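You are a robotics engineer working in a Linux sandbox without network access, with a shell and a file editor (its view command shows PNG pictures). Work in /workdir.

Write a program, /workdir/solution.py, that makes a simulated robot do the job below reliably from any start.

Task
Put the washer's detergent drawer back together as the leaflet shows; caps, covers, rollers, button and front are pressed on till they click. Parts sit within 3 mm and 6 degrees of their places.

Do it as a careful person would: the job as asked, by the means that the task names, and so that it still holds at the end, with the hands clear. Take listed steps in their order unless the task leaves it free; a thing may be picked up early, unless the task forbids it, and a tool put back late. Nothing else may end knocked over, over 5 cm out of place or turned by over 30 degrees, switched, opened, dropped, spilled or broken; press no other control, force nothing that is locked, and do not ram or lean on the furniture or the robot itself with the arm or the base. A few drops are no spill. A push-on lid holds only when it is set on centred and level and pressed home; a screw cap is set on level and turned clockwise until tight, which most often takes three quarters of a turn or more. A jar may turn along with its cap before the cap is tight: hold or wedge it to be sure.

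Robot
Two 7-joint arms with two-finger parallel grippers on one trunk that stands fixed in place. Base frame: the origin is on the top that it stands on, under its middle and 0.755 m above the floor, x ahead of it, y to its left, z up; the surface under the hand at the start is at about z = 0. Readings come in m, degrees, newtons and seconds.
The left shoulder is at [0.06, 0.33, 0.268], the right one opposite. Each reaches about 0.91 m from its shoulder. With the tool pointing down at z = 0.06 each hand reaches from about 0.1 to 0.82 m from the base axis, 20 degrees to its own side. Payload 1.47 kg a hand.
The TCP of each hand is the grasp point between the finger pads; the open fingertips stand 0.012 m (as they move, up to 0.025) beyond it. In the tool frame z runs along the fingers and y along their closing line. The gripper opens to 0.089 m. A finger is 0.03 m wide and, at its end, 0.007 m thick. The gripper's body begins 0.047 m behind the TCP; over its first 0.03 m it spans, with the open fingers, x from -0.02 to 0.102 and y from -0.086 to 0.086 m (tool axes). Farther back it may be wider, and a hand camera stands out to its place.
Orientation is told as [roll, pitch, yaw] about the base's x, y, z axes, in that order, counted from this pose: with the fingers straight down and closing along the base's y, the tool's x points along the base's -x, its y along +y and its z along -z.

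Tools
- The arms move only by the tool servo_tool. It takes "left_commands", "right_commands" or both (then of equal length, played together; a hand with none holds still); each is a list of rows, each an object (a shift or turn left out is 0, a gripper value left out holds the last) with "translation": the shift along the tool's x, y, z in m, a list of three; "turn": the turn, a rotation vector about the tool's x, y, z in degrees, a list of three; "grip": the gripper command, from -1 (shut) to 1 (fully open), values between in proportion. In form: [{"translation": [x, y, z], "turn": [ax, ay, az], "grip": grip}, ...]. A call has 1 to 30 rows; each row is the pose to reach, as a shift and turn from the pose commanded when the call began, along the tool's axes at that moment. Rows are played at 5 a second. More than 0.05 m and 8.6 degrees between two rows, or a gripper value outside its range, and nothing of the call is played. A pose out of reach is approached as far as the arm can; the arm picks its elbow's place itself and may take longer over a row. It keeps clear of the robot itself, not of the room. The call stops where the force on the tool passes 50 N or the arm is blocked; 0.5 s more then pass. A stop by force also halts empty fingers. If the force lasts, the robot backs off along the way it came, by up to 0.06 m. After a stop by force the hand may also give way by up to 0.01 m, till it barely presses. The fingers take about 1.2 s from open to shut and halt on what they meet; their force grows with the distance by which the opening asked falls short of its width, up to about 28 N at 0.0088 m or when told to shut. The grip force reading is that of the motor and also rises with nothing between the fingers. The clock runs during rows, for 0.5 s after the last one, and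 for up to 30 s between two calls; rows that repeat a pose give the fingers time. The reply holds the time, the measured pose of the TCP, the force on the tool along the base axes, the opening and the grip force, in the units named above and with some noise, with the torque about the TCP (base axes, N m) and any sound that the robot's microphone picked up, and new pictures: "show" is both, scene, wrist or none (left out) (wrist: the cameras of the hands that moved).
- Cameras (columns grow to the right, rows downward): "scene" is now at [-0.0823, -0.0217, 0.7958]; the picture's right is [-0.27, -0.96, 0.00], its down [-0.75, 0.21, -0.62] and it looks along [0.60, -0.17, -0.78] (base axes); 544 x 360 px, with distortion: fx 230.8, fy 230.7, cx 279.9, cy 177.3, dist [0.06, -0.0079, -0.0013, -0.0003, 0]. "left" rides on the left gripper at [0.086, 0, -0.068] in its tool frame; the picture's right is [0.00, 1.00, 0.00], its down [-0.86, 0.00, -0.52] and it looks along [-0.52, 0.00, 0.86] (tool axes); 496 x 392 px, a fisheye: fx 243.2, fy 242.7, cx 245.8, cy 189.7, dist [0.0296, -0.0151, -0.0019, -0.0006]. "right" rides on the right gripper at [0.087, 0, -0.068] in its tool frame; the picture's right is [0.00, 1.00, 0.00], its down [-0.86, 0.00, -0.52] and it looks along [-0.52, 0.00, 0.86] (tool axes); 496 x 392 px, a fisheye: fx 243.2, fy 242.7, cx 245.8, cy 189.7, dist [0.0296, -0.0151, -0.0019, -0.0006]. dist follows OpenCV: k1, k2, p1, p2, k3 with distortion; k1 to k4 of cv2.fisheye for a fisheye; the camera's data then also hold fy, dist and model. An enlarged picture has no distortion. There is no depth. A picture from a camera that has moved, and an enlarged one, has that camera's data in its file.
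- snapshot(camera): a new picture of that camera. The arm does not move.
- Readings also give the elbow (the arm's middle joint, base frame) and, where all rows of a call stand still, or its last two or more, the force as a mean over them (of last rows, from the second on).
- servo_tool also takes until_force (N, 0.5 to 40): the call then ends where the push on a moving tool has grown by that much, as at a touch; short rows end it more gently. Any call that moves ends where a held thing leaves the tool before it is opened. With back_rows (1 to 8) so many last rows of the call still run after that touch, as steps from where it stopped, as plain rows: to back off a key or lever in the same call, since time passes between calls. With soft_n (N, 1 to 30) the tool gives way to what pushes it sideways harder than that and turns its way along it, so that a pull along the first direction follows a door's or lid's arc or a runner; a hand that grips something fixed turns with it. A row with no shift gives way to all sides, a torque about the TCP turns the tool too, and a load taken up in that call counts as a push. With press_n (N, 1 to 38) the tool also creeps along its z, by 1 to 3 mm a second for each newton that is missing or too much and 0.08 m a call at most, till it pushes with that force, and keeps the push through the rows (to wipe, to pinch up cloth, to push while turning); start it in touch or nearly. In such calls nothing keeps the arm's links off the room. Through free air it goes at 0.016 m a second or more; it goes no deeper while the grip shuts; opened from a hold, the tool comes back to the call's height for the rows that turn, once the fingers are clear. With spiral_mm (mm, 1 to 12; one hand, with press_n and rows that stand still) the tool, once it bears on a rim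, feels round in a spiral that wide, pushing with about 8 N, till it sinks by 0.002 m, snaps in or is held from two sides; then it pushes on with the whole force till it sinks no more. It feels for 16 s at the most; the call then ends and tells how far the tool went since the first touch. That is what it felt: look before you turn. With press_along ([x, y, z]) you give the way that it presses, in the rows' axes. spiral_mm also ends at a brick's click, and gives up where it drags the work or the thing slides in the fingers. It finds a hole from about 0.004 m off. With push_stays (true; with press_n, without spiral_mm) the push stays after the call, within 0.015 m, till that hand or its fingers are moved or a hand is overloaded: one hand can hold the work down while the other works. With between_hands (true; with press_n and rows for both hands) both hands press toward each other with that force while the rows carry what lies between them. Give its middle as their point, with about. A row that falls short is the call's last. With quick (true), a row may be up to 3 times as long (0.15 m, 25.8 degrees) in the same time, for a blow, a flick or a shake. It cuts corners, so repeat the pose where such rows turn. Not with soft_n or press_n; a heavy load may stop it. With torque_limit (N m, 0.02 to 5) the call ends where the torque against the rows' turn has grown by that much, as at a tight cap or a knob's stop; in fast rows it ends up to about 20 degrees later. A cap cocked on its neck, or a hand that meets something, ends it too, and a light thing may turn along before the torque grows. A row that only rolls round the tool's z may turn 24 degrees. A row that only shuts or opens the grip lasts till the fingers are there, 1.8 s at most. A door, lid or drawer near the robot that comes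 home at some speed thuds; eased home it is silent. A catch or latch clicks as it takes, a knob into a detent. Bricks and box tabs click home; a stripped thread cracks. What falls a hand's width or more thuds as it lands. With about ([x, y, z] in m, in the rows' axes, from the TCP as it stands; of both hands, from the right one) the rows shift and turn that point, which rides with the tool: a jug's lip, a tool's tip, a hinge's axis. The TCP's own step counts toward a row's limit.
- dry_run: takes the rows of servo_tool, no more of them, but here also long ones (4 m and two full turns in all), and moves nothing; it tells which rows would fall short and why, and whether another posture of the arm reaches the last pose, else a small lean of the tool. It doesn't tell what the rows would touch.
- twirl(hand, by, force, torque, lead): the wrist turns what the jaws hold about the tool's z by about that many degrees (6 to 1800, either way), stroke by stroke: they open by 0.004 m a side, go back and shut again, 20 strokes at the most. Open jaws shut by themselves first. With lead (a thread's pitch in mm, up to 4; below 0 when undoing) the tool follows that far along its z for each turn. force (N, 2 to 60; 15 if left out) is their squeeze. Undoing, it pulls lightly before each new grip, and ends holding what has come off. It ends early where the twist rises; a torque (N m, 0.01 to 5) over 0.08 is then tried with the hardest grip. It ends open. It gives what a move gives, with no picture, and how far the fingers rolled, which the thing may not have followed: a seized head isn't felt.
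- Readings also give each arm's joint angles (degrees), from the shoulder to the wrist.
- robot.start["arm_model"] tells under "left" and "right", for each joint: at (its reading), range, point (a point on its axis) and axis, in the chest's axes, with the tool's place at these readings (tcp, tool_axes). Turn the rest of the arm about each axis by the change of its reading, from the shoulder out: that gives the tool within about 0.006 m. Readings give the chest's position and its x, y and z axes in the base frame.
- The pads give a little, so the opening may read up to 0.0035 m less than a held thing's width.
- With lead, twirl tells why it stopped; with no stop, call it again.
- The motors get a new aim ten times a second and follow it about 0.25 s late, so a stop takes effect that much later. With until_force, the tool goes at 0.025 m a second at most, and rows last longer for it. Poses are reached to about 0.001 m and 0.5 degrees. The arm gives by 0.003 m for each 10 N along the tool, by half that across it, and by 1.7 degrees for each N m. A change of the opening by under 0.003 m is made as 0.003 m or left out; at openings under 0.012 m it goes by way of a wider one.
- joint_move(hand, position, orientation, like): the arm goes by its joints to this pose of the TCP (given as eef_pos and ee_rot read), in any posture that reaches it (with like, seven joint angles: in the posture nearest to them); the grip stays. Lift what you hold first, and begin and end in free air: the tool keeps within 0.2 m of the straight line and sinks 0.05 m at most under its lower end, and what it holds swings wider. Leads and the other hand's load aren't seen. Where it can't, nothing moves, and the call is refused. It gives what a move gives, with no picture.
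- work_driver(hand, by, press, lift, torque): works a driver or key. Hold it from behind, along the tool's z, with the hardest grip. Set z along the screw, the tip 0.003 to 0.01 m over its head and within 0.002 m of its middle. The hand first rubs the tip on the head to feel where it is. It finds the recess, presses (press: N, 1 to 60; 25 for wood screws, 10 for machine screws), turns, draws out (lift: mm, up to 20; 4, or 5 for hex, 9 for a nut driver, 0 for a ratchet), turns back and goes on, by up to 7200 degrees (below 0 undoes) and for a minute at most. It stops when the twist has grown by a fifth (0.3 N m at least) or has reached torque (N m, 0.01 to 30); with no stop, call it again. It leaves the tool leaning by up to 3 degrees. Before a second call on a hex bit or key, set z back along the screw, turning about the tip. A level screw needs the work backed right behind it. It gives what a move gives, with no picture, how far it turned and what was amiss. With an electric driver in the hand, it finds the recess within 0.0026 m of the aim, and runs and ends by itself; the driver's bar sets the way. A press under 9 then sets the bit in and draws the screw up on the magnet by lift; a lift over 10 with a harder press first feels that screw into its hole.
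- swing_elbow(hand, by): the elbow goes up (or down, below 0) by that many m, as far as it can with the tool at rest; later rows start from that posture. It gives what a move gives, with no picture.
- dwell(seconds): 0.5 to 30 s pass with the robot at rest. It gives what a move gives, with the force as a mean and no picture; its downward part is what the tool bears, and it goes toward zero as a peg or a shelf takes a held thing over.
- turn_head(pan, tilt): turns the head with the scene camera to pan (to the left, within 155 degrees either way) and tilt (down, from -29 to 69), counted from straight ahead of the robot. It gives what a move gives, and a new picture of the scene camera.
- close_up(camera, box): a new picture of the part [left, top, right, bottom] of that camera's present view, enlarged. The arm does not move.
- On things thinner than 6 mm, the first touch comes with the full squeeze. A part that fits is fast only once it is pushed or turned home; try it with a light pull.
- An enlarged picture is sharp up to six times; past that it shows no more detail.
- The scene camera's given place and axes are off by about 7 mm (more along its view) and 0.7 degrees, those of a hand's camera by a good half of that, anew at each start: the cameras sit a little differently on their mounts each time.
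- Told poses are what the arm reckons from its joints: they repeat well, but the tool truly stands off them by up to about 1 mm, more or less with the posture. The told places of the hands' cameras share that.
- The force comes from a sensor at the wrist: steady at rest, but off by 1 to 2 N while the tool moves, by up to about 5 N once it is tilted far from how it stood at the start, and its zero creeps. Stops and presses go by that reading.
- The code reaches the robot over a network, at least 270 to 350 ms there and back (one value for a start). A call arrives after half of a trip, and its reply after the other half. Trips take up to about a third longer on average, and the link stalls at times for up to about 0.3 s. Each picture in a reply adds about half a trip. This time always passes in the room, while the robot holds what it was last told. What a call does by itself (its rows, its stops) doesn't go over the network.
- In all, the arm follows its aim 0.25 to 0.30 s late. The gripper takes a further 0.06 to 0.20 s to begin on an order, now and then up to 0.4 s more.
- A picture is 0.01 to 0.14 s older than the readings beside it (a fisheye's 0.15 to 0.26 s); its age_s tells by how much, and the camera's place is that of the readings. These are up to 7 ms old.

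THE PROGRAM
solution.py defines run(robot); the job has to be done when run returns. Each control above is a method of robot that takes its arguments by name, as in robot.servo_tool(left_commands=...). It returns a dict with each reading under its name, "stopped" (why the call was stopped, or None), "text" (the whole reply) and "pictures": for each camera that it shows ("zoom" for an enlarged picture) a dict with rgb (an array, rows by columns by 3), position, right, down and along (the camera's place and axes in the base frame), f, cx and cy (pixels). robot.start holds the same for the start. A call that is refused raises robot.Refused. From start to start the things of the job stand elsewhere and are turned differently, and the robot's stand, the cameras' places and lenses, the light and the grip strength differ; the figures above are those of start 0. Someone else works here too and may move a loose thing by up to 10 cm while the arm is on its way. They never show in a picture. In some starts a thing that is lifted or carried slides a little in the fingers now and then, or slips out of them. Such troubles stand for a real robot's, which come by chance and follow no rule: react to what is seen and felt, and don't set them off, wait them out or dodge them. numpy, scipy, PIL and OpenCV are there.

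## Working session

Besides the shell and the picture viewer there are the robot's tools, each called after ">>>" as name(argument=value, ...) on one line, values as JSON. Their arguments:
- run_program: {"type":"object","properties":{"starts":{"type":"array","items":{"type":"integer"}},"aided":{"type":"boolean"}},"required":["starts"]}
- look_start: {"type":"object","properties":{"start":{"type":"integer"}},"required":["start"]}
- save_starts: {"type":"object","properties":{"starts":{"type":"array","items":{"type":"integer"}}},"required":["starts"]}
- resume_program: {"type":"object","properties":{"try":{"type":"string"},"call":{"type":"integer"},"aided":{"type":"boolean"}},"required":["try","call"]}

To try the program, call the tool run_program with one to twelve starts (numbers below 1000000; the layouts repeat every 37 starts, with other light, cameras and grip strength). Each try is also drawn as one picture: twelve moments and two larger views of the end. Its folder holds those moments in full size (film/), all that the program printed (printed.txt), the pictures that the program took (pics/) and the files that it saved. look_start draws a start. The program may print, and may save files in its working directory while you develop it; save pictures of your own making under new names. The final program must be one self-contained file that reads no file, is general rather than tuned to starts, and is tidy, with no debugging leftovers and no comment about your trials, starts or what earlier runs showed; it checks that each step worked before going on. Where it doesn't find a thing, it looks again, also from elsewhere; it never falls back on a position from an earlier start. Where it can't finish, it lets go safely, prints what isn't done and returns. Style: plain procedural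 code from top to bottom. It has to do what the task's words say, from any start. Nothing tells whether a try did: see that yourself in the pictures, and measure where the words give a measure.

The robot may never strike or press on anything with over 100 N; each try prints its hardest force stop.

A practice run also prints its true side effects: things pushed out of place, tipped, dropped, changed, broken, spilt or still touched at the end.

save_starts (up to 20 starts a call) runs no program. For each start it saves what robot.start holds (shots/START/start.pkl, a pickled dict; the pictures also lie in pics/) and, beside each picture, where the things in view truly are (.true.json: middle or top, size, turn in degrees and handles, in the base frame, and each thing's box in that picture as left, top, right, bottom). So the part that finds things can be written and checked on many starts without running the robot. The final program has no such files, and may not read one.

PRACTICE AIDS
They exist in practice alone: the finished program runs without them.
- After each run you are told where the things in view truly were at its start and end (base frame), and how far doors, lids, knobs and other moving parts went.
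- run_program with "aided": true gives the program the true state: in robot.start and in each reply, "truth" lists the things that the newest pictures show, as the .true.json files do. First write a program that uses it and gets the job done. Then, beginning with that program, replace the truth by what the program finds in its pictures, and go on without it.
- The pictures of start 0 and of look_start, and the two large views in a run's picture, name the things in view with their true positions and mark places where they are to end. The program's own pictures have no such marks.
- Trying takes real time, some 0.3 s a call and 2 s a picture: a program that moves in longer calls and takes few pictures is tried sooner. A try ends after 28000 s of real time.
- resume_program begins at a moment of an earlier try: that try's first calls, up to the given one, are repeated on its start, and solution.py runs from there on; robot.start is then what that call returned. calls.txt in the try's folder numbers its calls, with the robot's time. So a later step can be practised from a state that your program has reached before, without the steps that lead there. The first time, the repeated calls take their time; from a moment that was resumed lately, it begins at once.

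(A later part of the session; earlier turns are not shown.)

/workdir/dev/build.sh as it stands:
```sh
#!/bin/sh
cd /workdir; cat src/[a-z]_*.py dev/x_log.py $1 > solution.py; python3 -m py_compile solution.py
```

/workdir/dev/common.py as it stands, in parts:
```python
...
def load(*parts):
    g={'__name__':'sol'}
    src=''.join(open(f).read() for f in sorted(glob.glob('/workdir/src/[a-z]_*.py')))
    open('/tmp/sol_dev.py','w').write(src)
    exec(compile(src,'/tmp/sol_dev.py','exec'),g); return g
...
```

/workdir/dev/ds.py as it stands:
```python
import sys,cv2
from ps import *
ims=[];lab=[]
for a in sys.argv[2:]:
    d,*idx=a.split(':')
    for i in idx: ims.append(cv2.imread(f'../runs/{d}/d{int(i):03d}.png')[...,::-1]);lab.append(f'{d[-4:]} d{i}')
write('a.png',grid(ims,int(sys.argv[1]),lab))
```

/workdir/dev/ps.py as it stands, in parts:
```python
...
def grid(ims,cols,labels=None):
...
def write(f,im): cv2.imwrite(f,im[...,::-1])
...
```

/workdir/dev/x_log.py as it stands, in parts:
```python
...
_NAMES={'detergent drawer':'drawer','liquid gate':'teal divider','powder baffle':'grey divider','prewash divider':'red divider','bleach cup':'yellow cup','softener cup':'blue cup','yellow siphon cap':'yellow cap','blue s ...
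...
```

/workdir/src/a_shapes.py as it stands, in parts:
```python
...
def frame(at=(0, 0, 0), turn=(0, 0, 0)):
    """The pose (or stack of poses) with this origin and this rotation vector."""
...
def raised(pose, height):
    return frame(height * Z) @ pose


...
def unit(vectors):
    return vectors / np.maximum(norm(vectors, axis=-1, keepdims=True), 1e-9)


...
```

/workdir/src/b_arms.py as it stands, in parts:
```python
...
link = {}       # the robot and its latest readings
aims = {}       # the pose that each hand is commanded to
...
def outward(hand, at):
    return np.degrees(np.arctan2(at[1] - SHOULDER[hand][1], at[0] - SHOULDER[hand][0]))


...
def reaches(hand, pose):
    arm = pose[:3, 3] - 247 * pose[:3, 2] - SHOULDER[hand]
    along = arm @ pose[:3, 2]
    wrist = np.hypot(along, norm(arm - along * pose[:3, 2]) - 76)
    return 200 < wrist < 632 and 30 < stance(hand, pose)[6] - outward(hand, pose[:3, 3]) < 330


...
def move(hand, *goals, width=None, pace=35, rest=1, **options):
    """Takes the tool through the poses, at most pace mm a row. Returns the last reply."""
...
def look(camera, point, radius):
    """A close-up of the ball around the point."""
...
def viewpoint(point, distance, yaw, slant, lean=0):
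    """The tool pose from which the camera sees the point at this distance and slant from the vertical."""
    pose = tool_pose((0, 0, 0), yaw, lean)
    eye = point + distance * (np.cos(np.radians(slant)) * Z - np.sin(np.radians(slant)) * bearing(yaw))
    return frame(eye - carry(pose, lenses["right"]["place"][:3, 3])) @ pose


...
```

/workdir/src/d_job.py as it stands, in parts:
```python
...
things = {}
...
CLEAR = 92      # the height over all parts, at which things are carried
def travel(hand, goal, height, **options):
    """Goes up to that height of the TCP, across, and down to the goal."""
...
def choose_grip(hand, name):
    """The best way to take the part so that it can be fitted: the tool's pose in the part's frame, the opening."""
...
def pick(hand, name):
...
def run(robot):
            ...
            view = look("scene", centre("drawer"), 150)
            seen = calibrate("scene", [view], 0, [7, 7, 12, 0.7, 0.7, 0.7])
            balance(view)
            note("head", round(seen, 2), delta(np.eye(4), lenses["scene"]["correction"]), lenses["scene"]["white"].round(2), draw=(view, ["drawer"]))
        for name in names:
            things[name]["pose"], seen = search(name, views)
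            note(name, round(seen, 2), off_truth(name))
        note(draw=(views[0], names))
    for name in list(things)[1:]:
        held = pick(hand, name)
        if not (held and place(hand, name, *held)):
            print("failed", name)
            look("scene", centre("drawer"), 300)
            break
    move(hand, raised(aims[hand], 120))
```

```bash
cd /workdir; grep -v -E "press (10|20|30)|head 0|drawer 0|grip [0-9]|carried|\] *$" runs/013_start6/log.txt | cut -c1-170 | tail -42; echo; tail -32 runs/013_start10/log.txt | cut -c1-200
```

```text
109 218 yellow cup seen 0.96 [-0.3 0.4 -0.4 0.3 0.2 -0.0] off [-0.1, -0.1, -0.4] yaw 0.1 tilt 0 <d20>
112 226 yellow cup gripped F[-0.4, 0.0, 0.3] w88.8/42.8 
117 232 yellow cup in hand 0.86 0.85 [0.1 0.8 -0.6 -0.3 -0.1 0.1] <d21>
117 232  <d22>
119 237 yellow cup enter [0 0] [0.8 -0.4 -4.2 -0.2 -0.1 -0.0] F[-0.3, 0.0, -0.4] w88.8/42.4 
121 241 yellow cup level [0.2 -0.4 -3.8 -0.2 -0.0 0.1] F[-0.2, 0.1, -0.3] w88.8/42.4 
122 245 yellow cup in [1.0 0.2 -1.3 -0.3 0.0 -0.1] F[-0.6, 0.0, 0.8] w88.8/42.4 stopped in row 14 (right hand): UF
127 250 yellow cup after 0.87 [0.7 -0.8 1.0 -0.3 0.0 -0.2] off [0.1, -0.7, -1.3] yaw -0.1 tilt 0 <d23>
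131 258 blue cap seen 0.93 [0.7 0.2 0.5 0.0 0.1 0.0] off [0.4, -0.5, 0.5] yaw 0.0 tilt 0 <d24>
134 265 blue cap gripped F[-0.4, -0.1, 0.0] w88.8/18.0 
139 271 blue cap in hand 0.86 0.78 [-0.1 0.4 -0.3 1.0 0.2 0.1] <d25>
139 271  <d26>
141 277 blue cap enter [0 0] [0.1 0.5 -5.0 0.3 -0.1 0.2] F[-0.4, 0.1, 0.1] w88.8/18.0 
142 280 blue cap in [-0.2 0.1 -10.0 0.3 0.1 -0.2] F[-0.2, 0.0, 0.1] w88.8/18.0 
146 288 blue cap touch [0.1 -0.8 -7.9 -0.1 0.2 -0.2] F[0.1, -0.3, 0.9] w88.8/0.0 stopped in row 9 (right hand): UF
150 294 blue cap press 39 [-4.1 1.1 -7.4 0.1 0.3 -0.2] F[5.1, 1.4, 14.2] w88.8/0.0 
151 296 blue cap press 39 [-4.2 1.2 -7.3 0.1 0.3 -0.1] F[4.9, 1.4, 14.1] w88.8/0.0 
155 300 blue cap after 0.8 [0.7 -0.8 8.1 -0.4 -0.5 -0.1] off [0.8, -0.3, -7.2] yaw 0.1 tilt 0 <d27>
159 306 yellow cap seen 0.94 [0.8 0.1 0.7 0.0 0.0 -0.0] off [0.3, -0.6, 0.7] yaw -0.0 tilt 0 <d28>
162 313 yellow cap gripped F[-0.3, -0.4, 0.4] w88.8/18.0 
167 320 yellow cap in hand 0.87 0.79 [-0.0 0.6 0.3 0.8 0.2 -0.4] <d29>
167 320  <d30>
169 326 yellow cap enter [0 0] [0.8 0.1 -5.3 0.2 -0.2 0.2] F[-0.2, 0.0, 0.0] w88.8/18.0 
170 329 yellow cap in [0.3 -0.0 -9.6 0.2 0.2 -0.2] F[-0.4, -0.1, 0.2] w88.8/18.0 
174 337 yellow cap touch [0.9 0.1 -8.1 0.0 0.2 -0.2] F[-0.4, 0.2, 1.1] w88.8/0.0 stopped in row 9 (right hand): UF
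178 343 yellow cap press 39 [-3.5 0.1 -7.6 -0.1 0.3 -0.1] F[4.4, -0.6, 15.9] w88.8/0.0 
179 345 yellow cap press 39 [-3.6 0.1 -7.6 -0.1 0.3 -0.2] F[4.3, -0.6, 15.9] w88.8/0.0 
183 348 yellow cap after 0.8 [-0.0 -0.1 7.9 -0.1 -0.4 -0.1] off [0.7, -1.4, -7.2] yaw 0.9 tilt 0 <d31>
187 356 blue cover seen 0.79 [-0.3 0.3 -0.1 0.2 0.2 0.0] off [-0.3, -0.6, -0.1] yaw 0.0 tilt 0 <d32>
190 362 blue cover gripped F[-0.1, 0.2, 0.2] w88.8/4.0 
195 368 blue cover in hand 0.8 0.83 [0.7 0.7 -1.1 0.4 -1.3 0.3] <d33>
195 368  <d34>
197 374 blue cover enter [0 0] [1.9 -0.1 -4.4 0.2 0.0 0.0] F[0.1, 0.0, -0.3] w88.8/4.0 
199 378 blue cover level [0.3 0.2 -3.6 0.2 0.1 -0.1] F[0.1, -0.1, -0.2] w88.8/4.0 
200 379 blue cover in [1.4 -0.3 -3.4 0.2 -0.1 0.1] F[-0.2, -0.4, 1.2] w88.8/4.0 stopped in row 3 (right hand): UF
204 387 blue cover touch [2.1 -0.5 -2.3 0.1 -0.1 0.1] F[-0.2, -0.1, 0.8] w88.8/0.0 stopped in row 7 (right hand): UF
208 393 blue cover press 39 [-3.6 1.3 -2.0 0.3 -0.1 0.1] F[4.8, 0.2, 14.1] w88.8/0.0 
209 395 blue cover press 39 [-3.6 1.3 -2.0 0.3 -0.1 0.1] F[4.8, 0.4, 14.1] w88.8/0.0 
213 399 blue cover after 0.81 [2.4 0.3 3.1 0.1 0.1 -0.2] off [-2.2, -0.5, -2.4] yaw 0.1 tilt 0 <d35>
217 405 yellow cover seen 0.85 [-0.5 0.3 -0.4 0.3 0.5 -0.0] off [-0.1, -0.6, -0.4] yaw -0.0 tilt 0 <d36>
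220 412 yellow cover gripped F[0.1, -0.2, 0.1] w88.8/4.0 
222 STOP stopped in row 1 (right hand): the held thing left the tool; the commanded pose is now the measured one

55 128  <d10>
57 134 grey divider enter [0 0] [0.2 -0.4 -4.5 -0.2 0.1 -0.2] F[0.1, 0.1, 0.1] w88.7/2.9 
58 137 grey divider in [-0.3 -0.3 -1.9 -0.0 0.2 0.2] F[0.2, 0.6, 0.8] w88.7/2.9 stopped in row 13 (right hand): UF
63 142 grey divider after 0.74 [0.2 0.2 0.9 -0.4 -0.3 -0.2] off [1.4, -0.1, -1.3] yaw 0.2 tilt 0 <d11>
63 142 teal divider grip 1.4 [ 497. -572.   71.    0.   -0.    0.   87.] 20.0 9.0
67 149 teal divider seen 0.91 [-0.0 0.7 -0.5 0.5 -0.3 -0.1] off [1.4, 0.4, -0.5] yaw 0.1 tilt 0 <d12>
70 156 teal divider gripped F[-1.0, 0.0, 0.3] w88.7/2.9 
72 162 teal divider carried F[0.0, -0.2, 0.0] w88.7/2.9 
74 162 drawer 0.89 [-0.2 0.3 0.3 0.0 0.0 -0.0]
75 162 head 0.85 [-0.0 -0.0 0.0 -0.0 -0.0 0.0]
75 162 teal divider in hand 0.78 0.68 [0.2 -0.6 -1.2 -0.2 -0.0 -0.1] <d13>
75 162  <d14>
77 168 teal divider enter [0 0] [-0.5 0.5 -4.7 0.1 -0.0 0.0] F[0.2, 0.0, 0.1] w88.7/2.9 
78 172 teal divider in [-0.1 -0.3 -1.7 0.0 -0.1 -0.0] F[0.0, -0.1, 1.0] w88.7/2.9 stopped in row 13 (right hand): UF
83 177 teal divider after 0.74 [-0.5 -0.0 0.5 0.5 0.2 -0.3] off [0.9, 0.1, -1.2] yaw 0.2 tilt 0 <d15>
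83 177 blue cup grip 0.5 [476.  84.  70.   0.  -0.   0. 180.] 11.2 2.8
87 184 blue cup seen 0.83 [-0.2 -0.2 -0.2 0.5 0.0 -0.3] off [0.6, 0.5, -0.2] yaw -0.1 tilt 0 <d16>
90 191 blue cup gripped F[-0.1, 0.2, 0.2] w88.7/42.4 
92 197 blue cup carried F[0.2, 0.2, -0.3] w88.7/42.4 
94 197 drawer 0.88 [-0.1 0.2 0.3 -0.1 0.0 -0.0]
95 197 head 0.87 [-0.0 0.0 -0.0 0.0 -0.0 0.0]
95 197 blue cup in hand 0.74 0.6 [-0.3 0.6 -0.1 -0.3 -0.2 -0.1] <d17>
95 197  <d18>
97 202 blue cup enter [0 0] [1.0 0.1 -4.6 0.0 -0.1 0.2] F[-0.1, 0.3, -0.5] w88.7/42.4 
99 206 blue cup level [0.9 -0.0 -3.8 0.3 -0.2 0.1] F[0.0, 0.3, -0.7] w88.7/42.4 
100 210 blue cup in [1.2 -0.3 -0.8 0.1 0.0 -0.1] F[-0.1, 0.2, 0.5] w88.7/42.4 stopped in row 14 (right hand): UF
105 215 blue cup after 0.89 [1.0 0.2 1.2 -0.1 -0.1 0.0] off [0.9, -0.1, -1.2] yaw 0.1 tilt 0 <d19>
105 215 yellow cup grip 0.5 [476.  11.  70.   0.  -0.   0. 180.] 20.0 2.8
109 221 yellow cup seen 0.98 [-0.3 -0.2 -0.5 0.2 0.2 -0.1] off [0.7, 0.6, -0.5] yaw -0.0 tilt 0 <d20>
112 228 yellow cup gripped F[0.2, 0.0, 0.2] w88.7/42.4 
114 STOP stopped in row 5 (right hand): the held thing left the tool; the commanded pose is now the measured one
114 231 yellow cup carried F[0.1, 0.0, 0.3] w88.7/5.5 stopped in row 5 (right hand): the held thing left the tool; the commanded pose is now the measured one
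```

```bash
cd /workdir; ls runs/013_start10 runs/013_start10/film; ls runs/013_start10/pics | tail -3; ls runs/013_start6/pics | tail -3; tail -5 runs/013_start10/calls.txt | cut -c1-300; cat dev/ps.py; python3 - <<'E'
import pickle
for s in (6,10):
    st,calls=pickle.load(open(f'runs/013_start{s}/calls.pkl','rb'))
    for i,(n,k,r) in enumerate(calls):
        if isinstance(r,dict) and r.get('stopped') and 'left the tool' in r['stopped']:
            for j in range(i-2,min(len(calls),i+3)):
                n,k,r=calls[j]; print(s,j,n,r['time_s'],r['right_eef_pos'],r['right_width'],[ (t['name'],t['centre'],t['tilt'],t['yaw']) for t in r.get('truth') or [] if t['name'] in('bleach cup','yellow cup cover')])
            print(calls[i][2]['text'][-400:])
E
```

```text
runs/013_start10:
calls.pkl
calls.txt
d001.png
d002.png
d003.png
d004.png
d005.png
d006.png
d007.png
d008.png
d009.png
d010.png
d011.png
d012.png
d013.png
d014.png
d015.png
d016.png
d017.png
d018.png
d019.png
d020.png
film
film.png
log.txt
pics
printed.txt
solution.py

runs/013_start10/film:
00_0s.png
01_7s.png
02_31s.png
03_58s.png
04_87s.png
05_106s.png
06_120s.png
07_147s.png
08_166s.png
09_187s.png
10_221s.png
11_234s.png
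131_zoom.png
138_zoom.json
138_zoom.png
250_zoom.png
256_zoom.json
256_zoom.png
112 228.1 s servo_tool
113 229.3 s servo_tool
114 231.1 s servo_tool
115 231.6 s close_up
116 233.7 s servo_tool
import sys,pickle,cv2,numpy as np
def grid(ims,cols,labels=None):
    H=max(i.shape[0] for i in ims);W=max(i.shape[1] for i in ims)
    n=len(ims);rows=(n+cols-1)//cols
    S=np.zeros((rows*H,min(cols,n)*W,3),np.uint8)
    for k,i in enumerate(ims):
        i=np.ascontiguousarray(i).copy()
        if labels: cv2.putText(i,str(labels[k]),(4,16),0,0.5,(255,255,0),1)
        S[k//cols*H:k//cols*H+i.shape[0],k%cols*W:k%cols*W+i.shape[1]]=i
    return S
def write(f,im): cv2.imwrite(f,im[...,::-1])
if __name__=='__main__':
    Z=pickle.load(open(sys.argv[1],'rb'))
    idx=[int(i) for i in sys.argv[4:]] or range(len(Z))
    write(sys.argv[2],grid([Z[i]['rgb'] for i in idx],int(sys.argv[3]),[f"{i} {Z[i].get('tag','')}" for i in idx]))
6 219 servo_tool 411.7 [0.5791, -0.0366, 0.0407] 0.004 [('bleach cup', [0.581, -0.323, 0.03], 0, 88.0), ('yellow cup cover', [0.578, -0.037, 0.018], 0, 90.0)]
6 220 servo_tool 413.0 [0.5791, -0.0367, 0.0609] 0.0 [('bleach cup', [0.581, -0.323, 0.03], 0, 88.0), ('yellow cup cover', [0.578, -0.037, 0.018], 0, 89.0)]
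6 221 servo_tool 413.8 [0.5794, -0.0365, 0.067] 0.0 [('bleach cup', [0.581, -0.323, 0.03], 0, 88.0), ('yellow cup cover', [0.578, -0.037, 0.018], 0, 89.0)]Traceback (most recent call last):
  File "<stdin>", line 7, in <module>
KeyError: 'time_s'
```

```bash
cd /workdir; python3 - <<'E'
import pickle,cv2,numpy as np
ims=[]
for s in (6,10):
    st,calls=pickle.load(open(f'runs/013_start{s}/calls.pkl','rb'))
    for i,(n,k,r) in enumerate(calls):
        if isinstance(r,dict) and r.get('stopped') and 'left the tool' in r['stopped']:
            for j in range(i-2,len(calls)):
                n,k,r=calls[j]; print(s,j,n,r.get('time_s'),r.get('right_eef_pos'),r.get('right_width'),r.get('stopped'),[ (t['centre'],t['tilt'],t['yaw']) for t in r.get('truth') or [] if t['name']==('bleach cup' if s==10 else 'yellow cup cover')], [l for l in r['text'].split('\n') if 'heard' in l])
    ims.append(cv2.resize(calls[-2][2]['pictures']['zoom']['rgb'],(496,496)))
cv2.imwrite('dev/a.png',np.hstack(ims)[...,::-1])
E
```

```text
6 219 servo_tool 411.7 [0.5791, -0.0366, 0.0407] 0.004 None [([0.578, -0.037, 0.018], 0, 90.0)] []
6 220 servo_tool 413.0 [0.5791, -0.0367, 0.0609] 0.0 None [([0.578, -0.037, 0.018], 0, 89.0)] []
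6 221 servo_tool 413.8 [0.5794, -0.0365, 0.067] 0.0 stopped in row 1 (right hand): the held thing left the tool; the commanded pose is now the measured one [([0.578, -0.037, 0.018], 0, 89.0)] []
6 222 close_up None None None None [([0.578, -0.037, 0.018], 0, 89.0)] []
6 223 servo_tool 416.2 [0.5787, -0.0363, 0.1879] 0.0 None [([0.578, -0.037, 0.018], 0, 89.0)] []
10 111 servo_tool 228.1 [0.4767, 0.0106, 0.0698] 0.0424 None [([0.475, 0.01, 0.031], 0, 90.0)] []
10 112 servo_tool 229.3 [0.4761, 0.0104, 0.0892] 0.0424 None [([0.475, 0.01, 0.051], 0, 90.0)] []
10 113 servo_tool 231.1 [0.4793, 0.0038, 0.1573] 0.0055 stopped in row 5 (right hand): the held thing left the tool; the commanded pose is now the measured one [([0.475, -0.099, 0.026], 179, -90.0)] []
10 114 close_up None None None None [] []
10 115 servo_tool 233.7 [0.4789, 0.0044, 0.2774] 0.0 None [] []
```

View /workdir/dev/a.png

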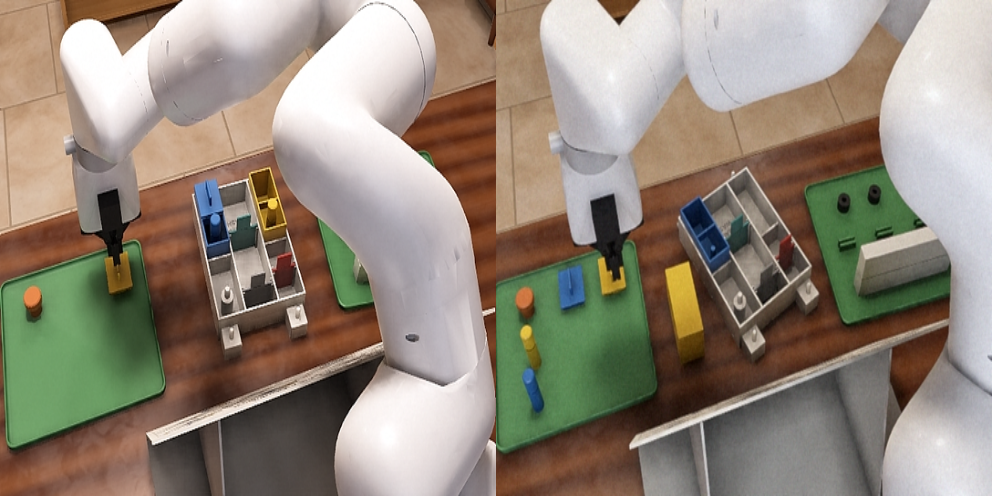

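```bash
cd /workdir; cat > solution.py <<'E'
import numpy as np
def run(robot):
    def show(r):
        print(r.get('time_s'),r['right_eef_pos'],r['right_width'],r['right_contact_force'],r.get('stopped'),[(t['centre'],t['tilt'],t['yaw']) for t in r.get('truth') or [] if t['name']=='bleach cup'],[l for l in r.get('text','').split('\n') if 'heard' in l])
    show(robot.start)
    robot.snapshot(camera='right')
    for i in range(12):
        r=robot.servo_tool(right_commands=[{'translation':[0,0,-0.008]}],show='wrist' if i%3==0 else 'none')
        show(r)
E
```

```text
(no output)
```

>>> resume_program(try="013_start10", call=112, aided=true)

```text
start 10: the program ran to its end; ended at 242 s after 13 calls; force stops 0; side effects: none; picture: runs/014_start10/film.png
truly, at the start (base frame, m): detergent drawer middle [0.532, -0.226, 0.024], turned 108.0 degrees; liquid gate middle [0.495, -0.573, 0.035], turned 87.0 degrees; powder baffle middle [0.499, -0.493, 0.035], turned 87.0 degrees; prewash divider middle [0.503, -0.418, 0.035], turned 87.0 degrees; bleach cup middle [0.475, 0.01, 0.031], turned 90.0 degrees; softener cup middle [0.475, 0.083, 0.031], turned 90.0 degrees; yellow siphon cap middle [0.493, 0.157, 0.036], turned 90.0 degrees; yellow cup cover middle [0.578, 0.014, 0.018], turned 90.0 degrees; guide roller middle [0.564, -0.503, 0.012], turned 87.0 degrees; blue siphon cap middle [0.437, 0.157, 0.036], turned 90.0 degrees; blue cup cover middle [0.578, 0.087, 0.018], turned 90.0 degrees; guide roller middle [0.567, -0.439, 0.012], turned 87.0 degrees; release button middle [0.57, 0.165, 0.019], turned 90.0 degrees; drawer front panel middle [0.431, -0.495, 0.04], turned 87.0 degrees; detergent drawer leaflet middle [0.26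, -0.2, 0.133], turned 90.0 degrees; green drying tray middle [0.51, 0.095, 0.006], turned 90.0 degrees
truly, at the end (base frame, m): detergent drawer middle [0.534, -0.224, 0.024], turned 108.0 degrees; liquid gate middle [0.556, -0.217, 0.034], turned 108.0 degrees; powder baffle middle [0.47, -0.245, 0.034], turned 108.0 degrees; prewash divider middle [0.501, -0.29, 0.034], turned 108.0 degrees; bleach cup middle [0.476, 0.01, 0.031], turned 83.0 degrees; softener cup middle [0.564, -0.158, 0.03], turned 108.0 degrees; yellow siphon cap middle [0.493, 0.157, 0.036], turned 90.0 degrees; yellow cup cover middle [0.578, 0.014, 0.018], turned 90.0 degrees; guide roller middle [0.564, -0.503, 0.012], turned 87.0 degrees; blue siphon cap middle [0.437, 0.157, 0.036], turned 90.0 degrees; blue cup cover middle [0.578, 0.087, 0.018], turned 90.0 degrees; guide roller middle [0.567, -0.439, 0.012], turned 87.0 degrees; release button middle [0.57, 0.165, 0.019], turned 90.0 degrees; drawer front panel middle [0.432, -0.495, 0.04], turned 87.0 degrees; green drying tray middle [0.51, 0.095, 0.006], turned 90.0 degrees; detergent drawer leaflet middle [0.26, -0.2, 0.133], turned 90.0 degrees
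228.1 [0.4765, 0.0106, 0.0698] 0.0424 [0.2, 0.0, 0.2] None [([0.475, 0.01, 0.031], 0, 90.0)] []
229.7 [0.4765, 0.0104, 0.0774] 0.0424 [0.0, -0.4, -0.5] None [([0.475, 0.01, 0.039], 0, 90.0)] []
230.9 [0.4763, 0.0111, 0.0858] 0.0424 [0.1, 0.2, -0.4] None [([0.475, 0.01, 0.047], 0, 90.0)] []
232.0 [0.4763, 0.0105, 0.0939] 0.0424 [0.1, 0.0, -0.5] None [([0.474, 0.01, 0.055], 0, 90.0)] []
233.1 [0.4768, 0.011, 0.1013] 0.0428 [-0.1, -0.1, 0.0] None [([0.475, 0.01, 0.042], 2, 90.0)] []
234.2 [0.4771, 0.0111, 0.1038] 0.0 [0.3, 0.2, 0.2] stopped in row 1 (right hand): the held thing left the tool; the commanded pose is now the measured one [([0.476, 0.01, 0.031], 0, 83.0)] []
235.2 [0.4768, 0.0109, 0.1121] 0.0 [-0.2, 0.0, -0.1] None [([0.476, 0.01, 0.031], 0, 83.0)] []
236.3 [0.4768, 0.0111, 0.1198] 0.0 [0.1, 0.3, 0.5] None [([0.476, 0.01, 0.031], 0, 83.0)] []
237.6 [0.4768, 0.0106, 0.128] 0.0 [0.2, 0.0, 0.3] None [([0.476, 0.01, 0.031], 0, 83.0)] []
238.7 [0.4766, 0.0114, 0.1358] 0.0 [0.1, -0.2, 0.0] None [([0.476, 0.01, 0.031], 0, 83.0)] []
239.8 [0.4769, 0.0108, 0.1442] 0.0 [0.2, 0.1, 0.2] None [([0.476, 0.01, 0.031], 0, 83.0)] []
241.1 [0.4767, 0.0112, 0.1515] 0.0 [0.2, 0.1, 0.2] None [([0.476, 0.01, 0.031], 0, 83.0)] []
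242.2 [0.4765, 0.0108, 0.1596] 0.0 [0.1, 0.0, 0.2] None [([0.476, 0.01, 0.031], 0, 83.0)] []
```

```bash
cd /workdir; python3 - <<'E'
import pickle,json,glob,numpy as np,collections
D=collections.defaultdict(list)
for s in range(37):
    seen=set()
    for f in glob.glob(f'shots/{s}/pics/*.true.json'):
        J=json.load(open(f)); J=J if isinstance(J,list) else J.get('things',J)
        for t in J:
            k=(t['name'],tuple(t['centre']))
            if k not in seen: seen.add(k); D[t['name']].append((s,t))
for n,L in D.items():
    C=np.array([t['centre'] for s,t in L]); S=np.array([t.get('size',[0,0,0]) for s,t in L])
    print(n,len(L),'x %.2f..%.2f y %.2f..%.2f'%(C[:,0].min(),C[:,0].max(),C[:,1].min(),C[:,1].max()),S.min(0),S.max(0))
print(D['green drying tray'][0], [ (s,t['centre'][:2],t['size'][:2],t['yaw']) for s,t in D['green drying tray'][:8]])
st=pickle.load(open('shots/0/start.pkl','rb'))
for j in st['arm_model']['right']['joints'] if 'joints' in st['arm_model']['right'] else st['arm_model']['right']: print(j)
print({k:v for k,v in st['arm_model']['right'].items() if k!='joints'})
E
```

```text
detergent drawer 34 x 0.50..0.59 y -0.28..-0.13 [0.156 0.252 0.047] [0.156 0.252 0.047]
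liquid gate 37 x 0.49..0.58 y -0.65..-0.52 [0.054 0.003 0.06 ] [0.054 0.003 0.06 ]
powder baffle 37 x 0.49..0.58 y -0.57..-0.44 [0.054 0.003 0.06 ] [0.054 0.003 0.06 ]
prewash divider 37 x 0.49..0.59 y -0.49..-0.36 [0.042 0.003 0.06 ] [0.042 0.003 0.06 ]
bleach cup 37 x 0.46..0.56 y -0.04..0.06 [0.043 0.1   0.052] [0.043 0.1   0.052]
softener cup 37 x 0.47..0.53 y 0.03..0.13 [0.043 0.1   0.052] [0.043 0.1   0.052]
yellow siphon cap 37 x 0.49..0.54 y 0.11..0.21 [0.018 0.018 0.062] [0.018 0.018 0.062]
yellow cup cover 37 x 0.56..0.64 y -0.04..0.06 [0.043 0.056 0.026] [0.043 0.056 0.026]
guide roller 72 x 0.56..0.65 y -0.57..-0.38 [0.024 0.024 0.014] [0.024 0.024 0.014]
blue siphon cap 37 x 0.43..0.49 y 0.11..0.21 [0.018 0.018 0.062] [0.018 0.018 0.062]
blue cup cover 37 x 0.57..0.63 y 0.04..0.14 [0.043 0.056 0.026] [0.043 0.056 0.026]
release button 37 x 0.57..0.62 y 0.12..0.21 [0.03  0.029 0.028] [0.03  0.029 0.028]
drawer front panel 37 x 0.42..0.51 y -0.57..-0.43 [0.176 0.022 0.07 ] [0.176 0.022 0.07 ]
detergent drawer leaflet 35 x 0.26..0.64 y -0.25..-0.14 [0.42  0.193 0.265] [0.42  0.193 0.265]
green drying tray 40 x 0.50..0.58 y -0.56..0.14 [0.26  0.23  0.011] [0.26  0.23  0.017]
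(0, {'name': 'green drying tray', 'centre': [0.51, 0.145, 0.006], 'size': [0.26, 0.23, 0.011], 'yaw': 90.0, 'tilt': 0, 'foot_top_z': [0.0, 0.011], 'box': [163, 171, 236, 232]}) [(0, [0.51, 0.145], [0.26, 0.23], 90.0), (1, [0.51, 0.095], [0.26, 0.23], 90.0), (2, [0.56, 0.045], [0.26, 0.23], 90.0), (3, [0.579, -0.461], [0.26, 0.23], 86.0), (4, [0.51, 0.045], [0.26, 0.23], 90.0), (5, [0.51, 0.145], [0.26, 0.23], 90.0), (6, [0.51, 0.045], [0.26, 0.23], 90.0), (7, [0.56, 0.045], [0.26, 0.23], 90.0)]
at
range
point
axis
slides
tcp
tool_axes
{'at': [62.17, -35.82, -25.0, 126.11, -14.31, 87.19, -137.82], 'range': [[-175.0, 175.0], [-116.0, 118.0], [-175.0, 175.0], [-3.0, 181.0], [-175.0, 175.0], [-95.0, 178.0], [-175.0, 175.0]], 'point': [[0.06, -0.33, 0.0], [0.06, -0.33, 0.0], [-0.0201, -0.4816, 0.2376], [0.0176, -0.4579, 0.2655], [0.2867, -0.24, 0.3236], [0.2867, -0.24, 0.3236], [0.343, -0.1889, 0.2266]], 'axis': [[0.0, 0.0, 1.0], [-0.8843, 0.4669, 0.0], [-0.2733, -0.5175, 0.8108], [-0.6414, 0.7262, 0.2474], [0.7402, 0.6706, -0.0493], [-0.6713, 0.7411, 0.0005], [-0.0006, 0.0002, -1.0]], 'slides': [False, False, False, False, False, False, False], 'tcp': [0.3429, -0.1889, 0.0768], 'tool_axes': [[-1.0, 0.0002, 0.0006], [0.0002, 1.0, 0.0002], [-0.0006, 0.0002, -1.0]]}
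```

```bash
cd /workdir/dev; python3 ds.py 3 013_start4:1:2:3:4:5:55
```

```text
(no output)
```

```bash
cd /workdir/dev; cat x_survey.py t_det2.py sv.py; python3 -c "
import pickle
st,calls=pickle.load(open('../runs/013_start4/calls.pkl','rb'))
print(calls[150][2]['text'][-300:]); print([k for k in calls[150][2] if not k.startswith(('left','right'))])"
```

```text
import pickle
def run(robot):
    connect(robot); V=[]
    def shot(h,p,r,tag):
        v=look(h,np.array(p,float),r); v.update(tag=tag,truth=link.get('truth')); V.append(v)
    for h in('left','right'):
        T=tool(h); 
        if T[2,3]<340: move(h,raised(T,350-T[2,3]))
    unfold('left',(400,400,340)); unfold('right',(520,-250,340))
    for y in(-460,-200,100):
        P=np.array([540,y,20.])
        T=viewpoint(P,400,180,12,-6)
        if not reaches('right',T): print('unreach',y)
        r=move('right',T,pace=45)
        shot('right',P,290,'survey')
        shot('right',P,170,'near')
    P=np.array([520,-190,20.])
    for yaw in(110,180,250):
        r=move('right',viewpoint(P,330,yaw,20),pace=45)
        shot('right',P,190,'cal')
    move('right',tool_pose((520,-350,340),180),pace=45)
    P=np.array([520,120,20.])
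    move('left',viewpoint(P,380,180,15),pace=45); shot('left',P,200,'left')
    pickle.dump(dict(views=V,lenses=lenses,start={k:v for k,v in robot.start.items()}),open('survey.pkl','wb'))
    print(link['time_s'])
from t_det import *
for st in sys.argv[1:]:
    D=pickle.load(open(f'../runs/011_start{st}/survey.pkl','rb'));lenses.update(D['lenses']);V=D['views']
    lenses['right']['correction']=pickle.load(open(f'../runs/011_start{st}/mount.pkl','rb'))
    TP=true_poses(G,D['start']['truth']);out=[];t=time.time()
    for vi in(0,4):
      v=V[vi];known=[(DRAWER,T) for n,T,_ in TP if n=='drawer']
      for n in (['front','red divider','grey divider','teal divider','roller'] if vi==0 else ['blue cup','yellow cup','blue cover','yellow cover','blue cap','yellow cap','button']):
        s,col,sym=SH[n]
        C=candidates(s,col,v,[raised(spin(a),5) for a in range(0,sym,10)],known,most=5)
        F=[fit(s,col,c,[v],[3,3,0,0,0,5*(sym>1)],others=known) for c in C]
        good=[];bad=[0]
        for T,q in F:
            e=min((err(T,Tt) for m,Tt,_ in TP if m==n),key=lambda e:norm(e[:2]))
            e[3]=(e[3]+sym/2)%sym-sym/2
            (good.append((q,e,T)) if norm(e[:2])<4 and abs(e[3])<6 else bad.append(q))
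        if good:
            q,e,T=max(good,key=lambda g:g[0]);known.append((s,T));out.append(f"{n[:8]} {q:.2f}/{max(bad):.2f} {norm(e[:2]):.1f}")
        else: out.append(f"{n} MISS/{max(bad):.2f}")
    print(st,round(time.time()-t),' | '.join(out))
import sys,pickle
from ps import *
ims=[];lab=[]
for a in sys.argv[2:]:
    s,*idx=a.split(':')
    V=pickle.load(open(f'../runs/011_start{s}/survey.pkl','rb'))['views']
    for i in idx: ims.append(V[int(i)]['rgb']);lab.append(f'{s}:{i} f{V[int(i)]["f"]:.0f}')
write('a.png',grid(ims,int(sys.argv[1]),lab))
.6, 10.8, 121.8, -3.8, 44.1, 15.7]
right_elbow: [0.1811, -0.303, 0.5392]
right joints allow a turn about the tool's z of: [170.0, -230.0]
chest position: [-0.0002, -0.0001, 0.2679]
chest axes: [[1.0, 0.0, 0.0003], [0.0, 1.0, -0.0001], [-0.0003, 0.0001, 1.0]]
head pan, tilt: [-16.0, 52.0]
heard: snap
['stopped', 'text', 'time_s', 'chest position', 'chest axes', 'head pan, tilt', 'heard', 'truth', 'pictures']
```

View /workdir/dev/a.png

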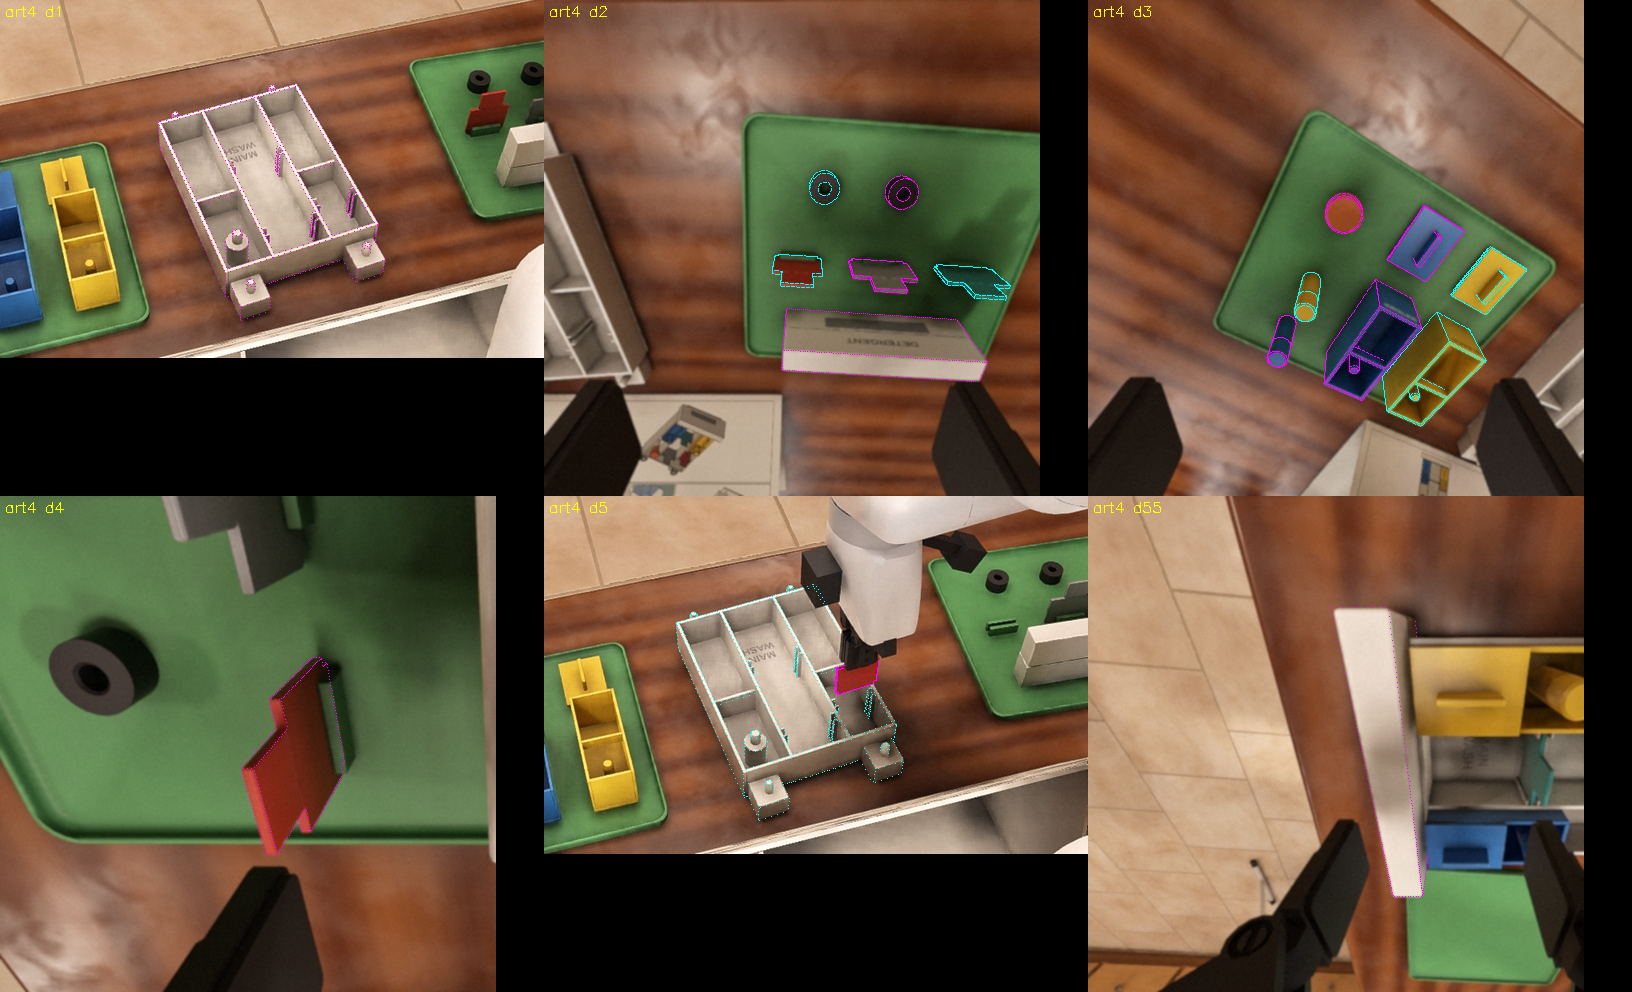

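```bash
cd /workdir/dev; python3 - <<'E'
import cv2,json,glob,numpy as np
from ps import *
ims=[];lab=[]
for s in (2,3,7,11,18,22,24,26,31,33,34,35,36):
    im=cv2.imread(f'../shots/{s}/pics/000_scene.png')[...,::-1]; ims.append(im[60:330,90:490]);lab.append(s)
    o={}
    for f in glob.glob(f'../shots/{s}/pics/*.true.json'):
        J=json.load(open(f)); J=J if isinstance(J,list) else J.get('things',J)
        for t in J:
            if 'leaflet' in t['name'] or t['name']=='detergent drawer': o[t['name'][-6:]]=(t['centre'],t['yaw'],t['tilt'],t['foot_top_z'])
    print(s,o)
write('a.png',grid(ims,4,lab))
E
```

```text
2 {'drawer': ([0.561, -0.236, 0.024], 91.0, 0, [0.0, 0.047]), 'eaflet': ([0.609, -0.21, 0.099], 98.0, 89, [0.0, 0.198])}
3 {'drawer': ([0.57, -0.137, 0.024], 101.0, 0, [0.0, 0.047]), 'eaflet': ([0.423, -0.146, 0.104], 109.0, 107, [-0.039, 0.246])}
7 {'drawer': ([0.586, -0.28, 0.024], 79.0, 0, [0.0, 0.047]), 'eaflet': ([0.643, -0.239, 0.097], 104.0, 90, [0.0, 0.195])}
11 {'drawer': ([0.578, -0.13, 0.024], 96.0, 0, [0.0, 0.047]), 'eaflet': ([0.421, -0.145, 0.104], 108.0, 107, [-0.039, 0.246])}
18 {'eaflet': ([0.526, -0.238, 0.094], 95.0, 108, [-0.038, 0.226])}
22 {'drawer': ([0.582, -0.191, 0.024], 82.0, 0, [0.0, 0.047]), 'eaflet': ([0.463, -0.165, 0.097], 127.0, 106, [-0.039, 0.232])}
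24 {'eaflet': ([0.537, -0.174, 0.109], 122.0, 102, [-0.03, 0.248])}
26 {'eaflet': ([0.419, -0.144, 0.103], 109.0, 107, [-0.039, 0.245])}
31 {'drawer': ([0.567, -0.256, 0.024], 80.0, 0, [0.0, 0.047]), 'eaflet': ([0.636, -0.214, 0.105], 97.0, 86, [0.0, 0.209])}
33 {'drawer': ([0.573, -0.136, 0.024], 119.0, 0, [0.0, 0.047]), 'eaflet': ([0.425, -0.146, 0.104], 109.0, 107, [-0.039, 0.246])}
34 {'drawer': ([0.584, -0.165, 0.024], 91.0, 0, [0.0, 0.047]), 'eaflet': ([0.421, -0.145, 0.103], 109.0, 107, [-0.039, 0.245])}
35 {'drawer': ([0.554, -0.237, 0.024], 92.0, 0, [0.0, 0.047]), 'eaflet': ([0.609, -0.205, 0.099], 98.0, 89, [0.0, 0.198])}
36 {'drawer': ([0.578, -0.233, 0.024], 81.0, 0, [0.0, 0.047]), 'eaflet': ([0.63, -0.225, 0.097], 105.0, 90, [0.0, 0.195])}
```

View /workdir/dev/a.png

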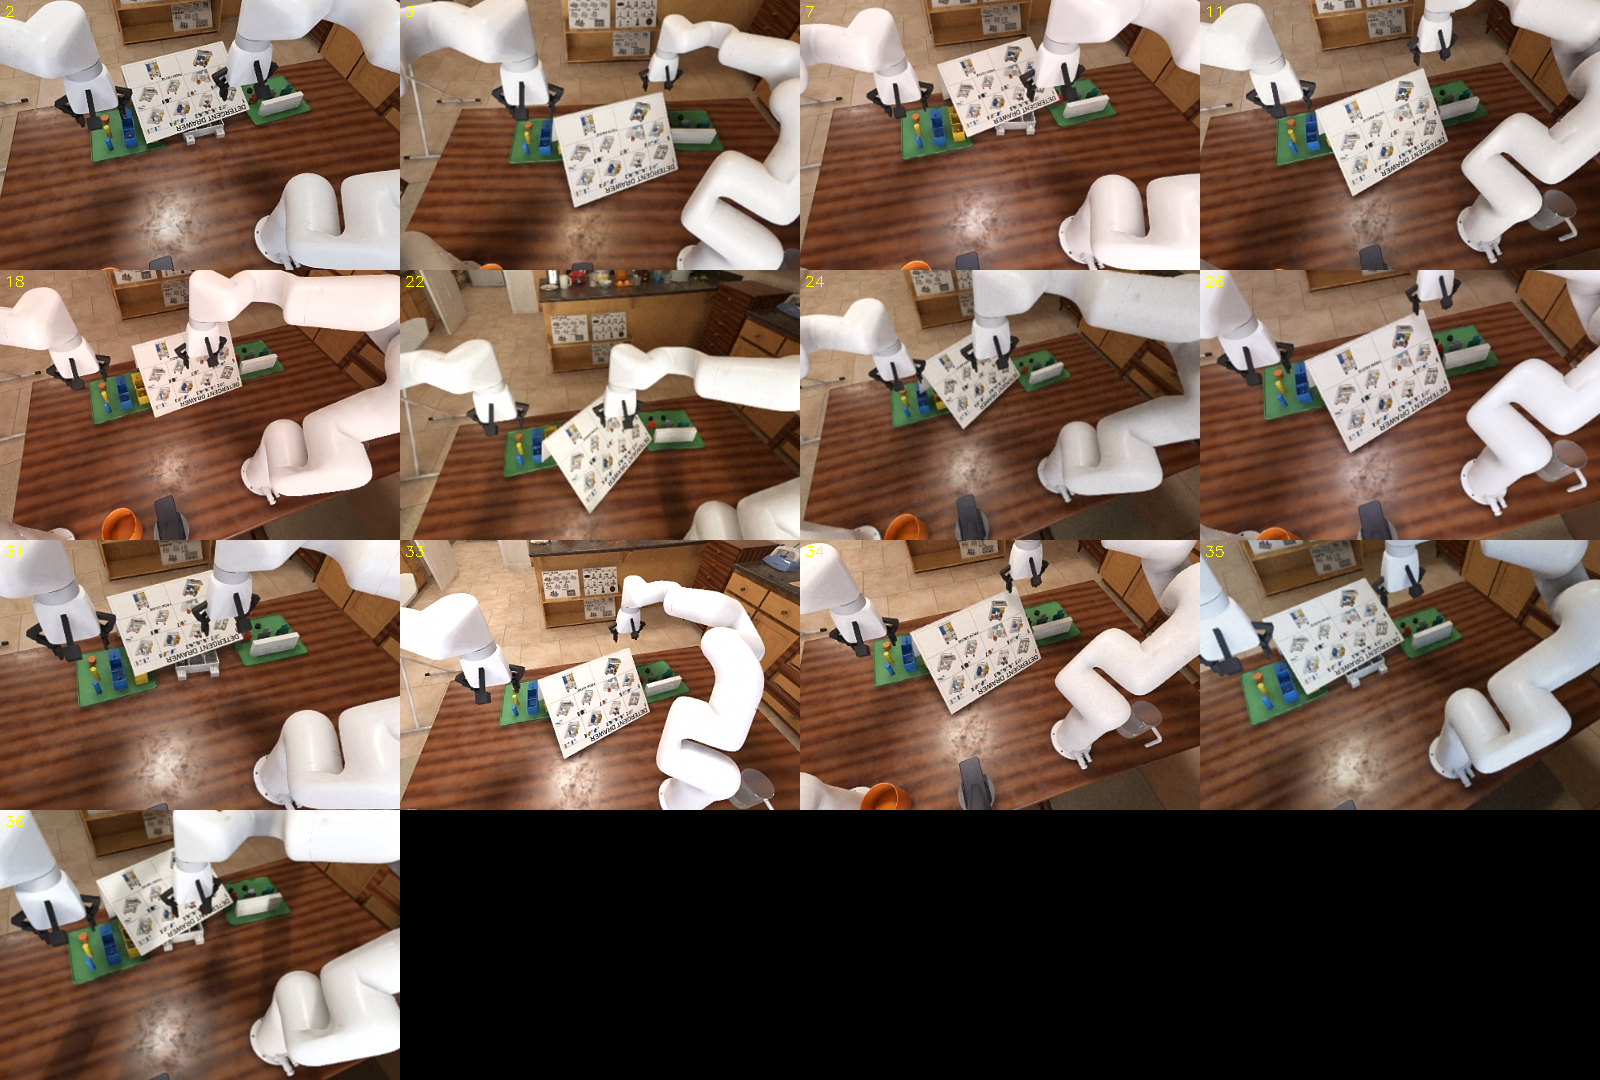

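```bash
cd /workdir; python3 - <<'E'
s=open('src/d_job.py').read()
head=s[s.index("def run(robot):"):s.index("    for name in list(things)[1:]:")]
open('dev/x_drop.py','w').write('''
import pickle
'''+head.replace("def run(","def prep(")+'''
def run(robot):
    prep(robot); hand='right'; rng=np.random.default_rng(int(abs(robot.start['right_eef_pos'][1])*1e5+things['drawer']['pose'][0,3]*10))
    names=list(things)[1:]; names=[n for n in names if rng.random()<0.6]; V={}; dropped=[]
    for name in names:
        if choose_grip(hand,name) is None: continue
        held=pick(hand,name)
        if not held: move(hand,raised(aims[hand],100)); continue
        hold,width,turned=held
        here=raised(aims[hand],CLEAR+hold[2,3]-aims[hand][2,3]-rng.uniform(0,15))
        host=things['drawer']['pose']@(things[things[name]['host']]['seat']@things[name]['seat'] if things[name]['host']!='drawer' else things[name]['seat'])
        d=(host[:3,3]-things[name]['pose'][:3,3])*[1,1,0]; u=rng.uniform(0.1,0.9)
        a=frame(d*u)@here@frame(turn=[rng.uniform(-20,20),rng.uniform(-25,25),0]); 
        move(hand,here,a); move(hand,frame(unit(d)*25)@a,width=min(88,width+25),pace=8)
        things[name]['pose']=None; dropped.append(name)
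    def shot(p,r,tag):
        v=look(hand,np.array(p,float),r); V.setdefault(tag,[]).append(v); return v
    move(hand,raised(aims[hand],80),width=88)
    T={}
    for y in(-450,-200,80):
        spot=np.array([530,y,20.])
        for yaw in ((140,200) if y<0 else (270,210)):
            move(hand,viewpoint(spot,330,yaw,25,0),pace=45); shot(spot,210,y)
            for i,t in enumerate(link['truth']): T[t['name'],tuple(t['centre'])]=t
    shot_=look('scene',np.array([530,-200,0.]),500)
    for i,t in enumerate(link['truth']): T[t['name'],tuple(t['centre'])]=t
    for k,t in T.items():
        n=_NAMES.get(t['name'])
        if n and any(n in d for d in dropped):
            c=np.array(t['centre'])*1000; print(n,t['centre'],t['tilt'],t['yaw'],t['foot_top_z'])
            if c[2]<-20 or c[0]<380: continue
            o=outward(hand,c)
            for yaw in(80,180,280):
                p=viewpoint(c,210,o+yaw,30,0)
                if reaches(hand,p):
                    travel(hand,p,150,pace=45); shot(c,things[[d for d in dropped if n in d][0]]['shape']['radius']+35,k)
    pickle.dump(dict(views=V,lenses=lenses,truth=T,dropped=dropped,poses={n:t['pose'] for n,t in things.items()}),open('drop.pkl','wb'))
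''')
E
sh dev/build.sh dev/x_drop.py
```

```text
(no output)
```

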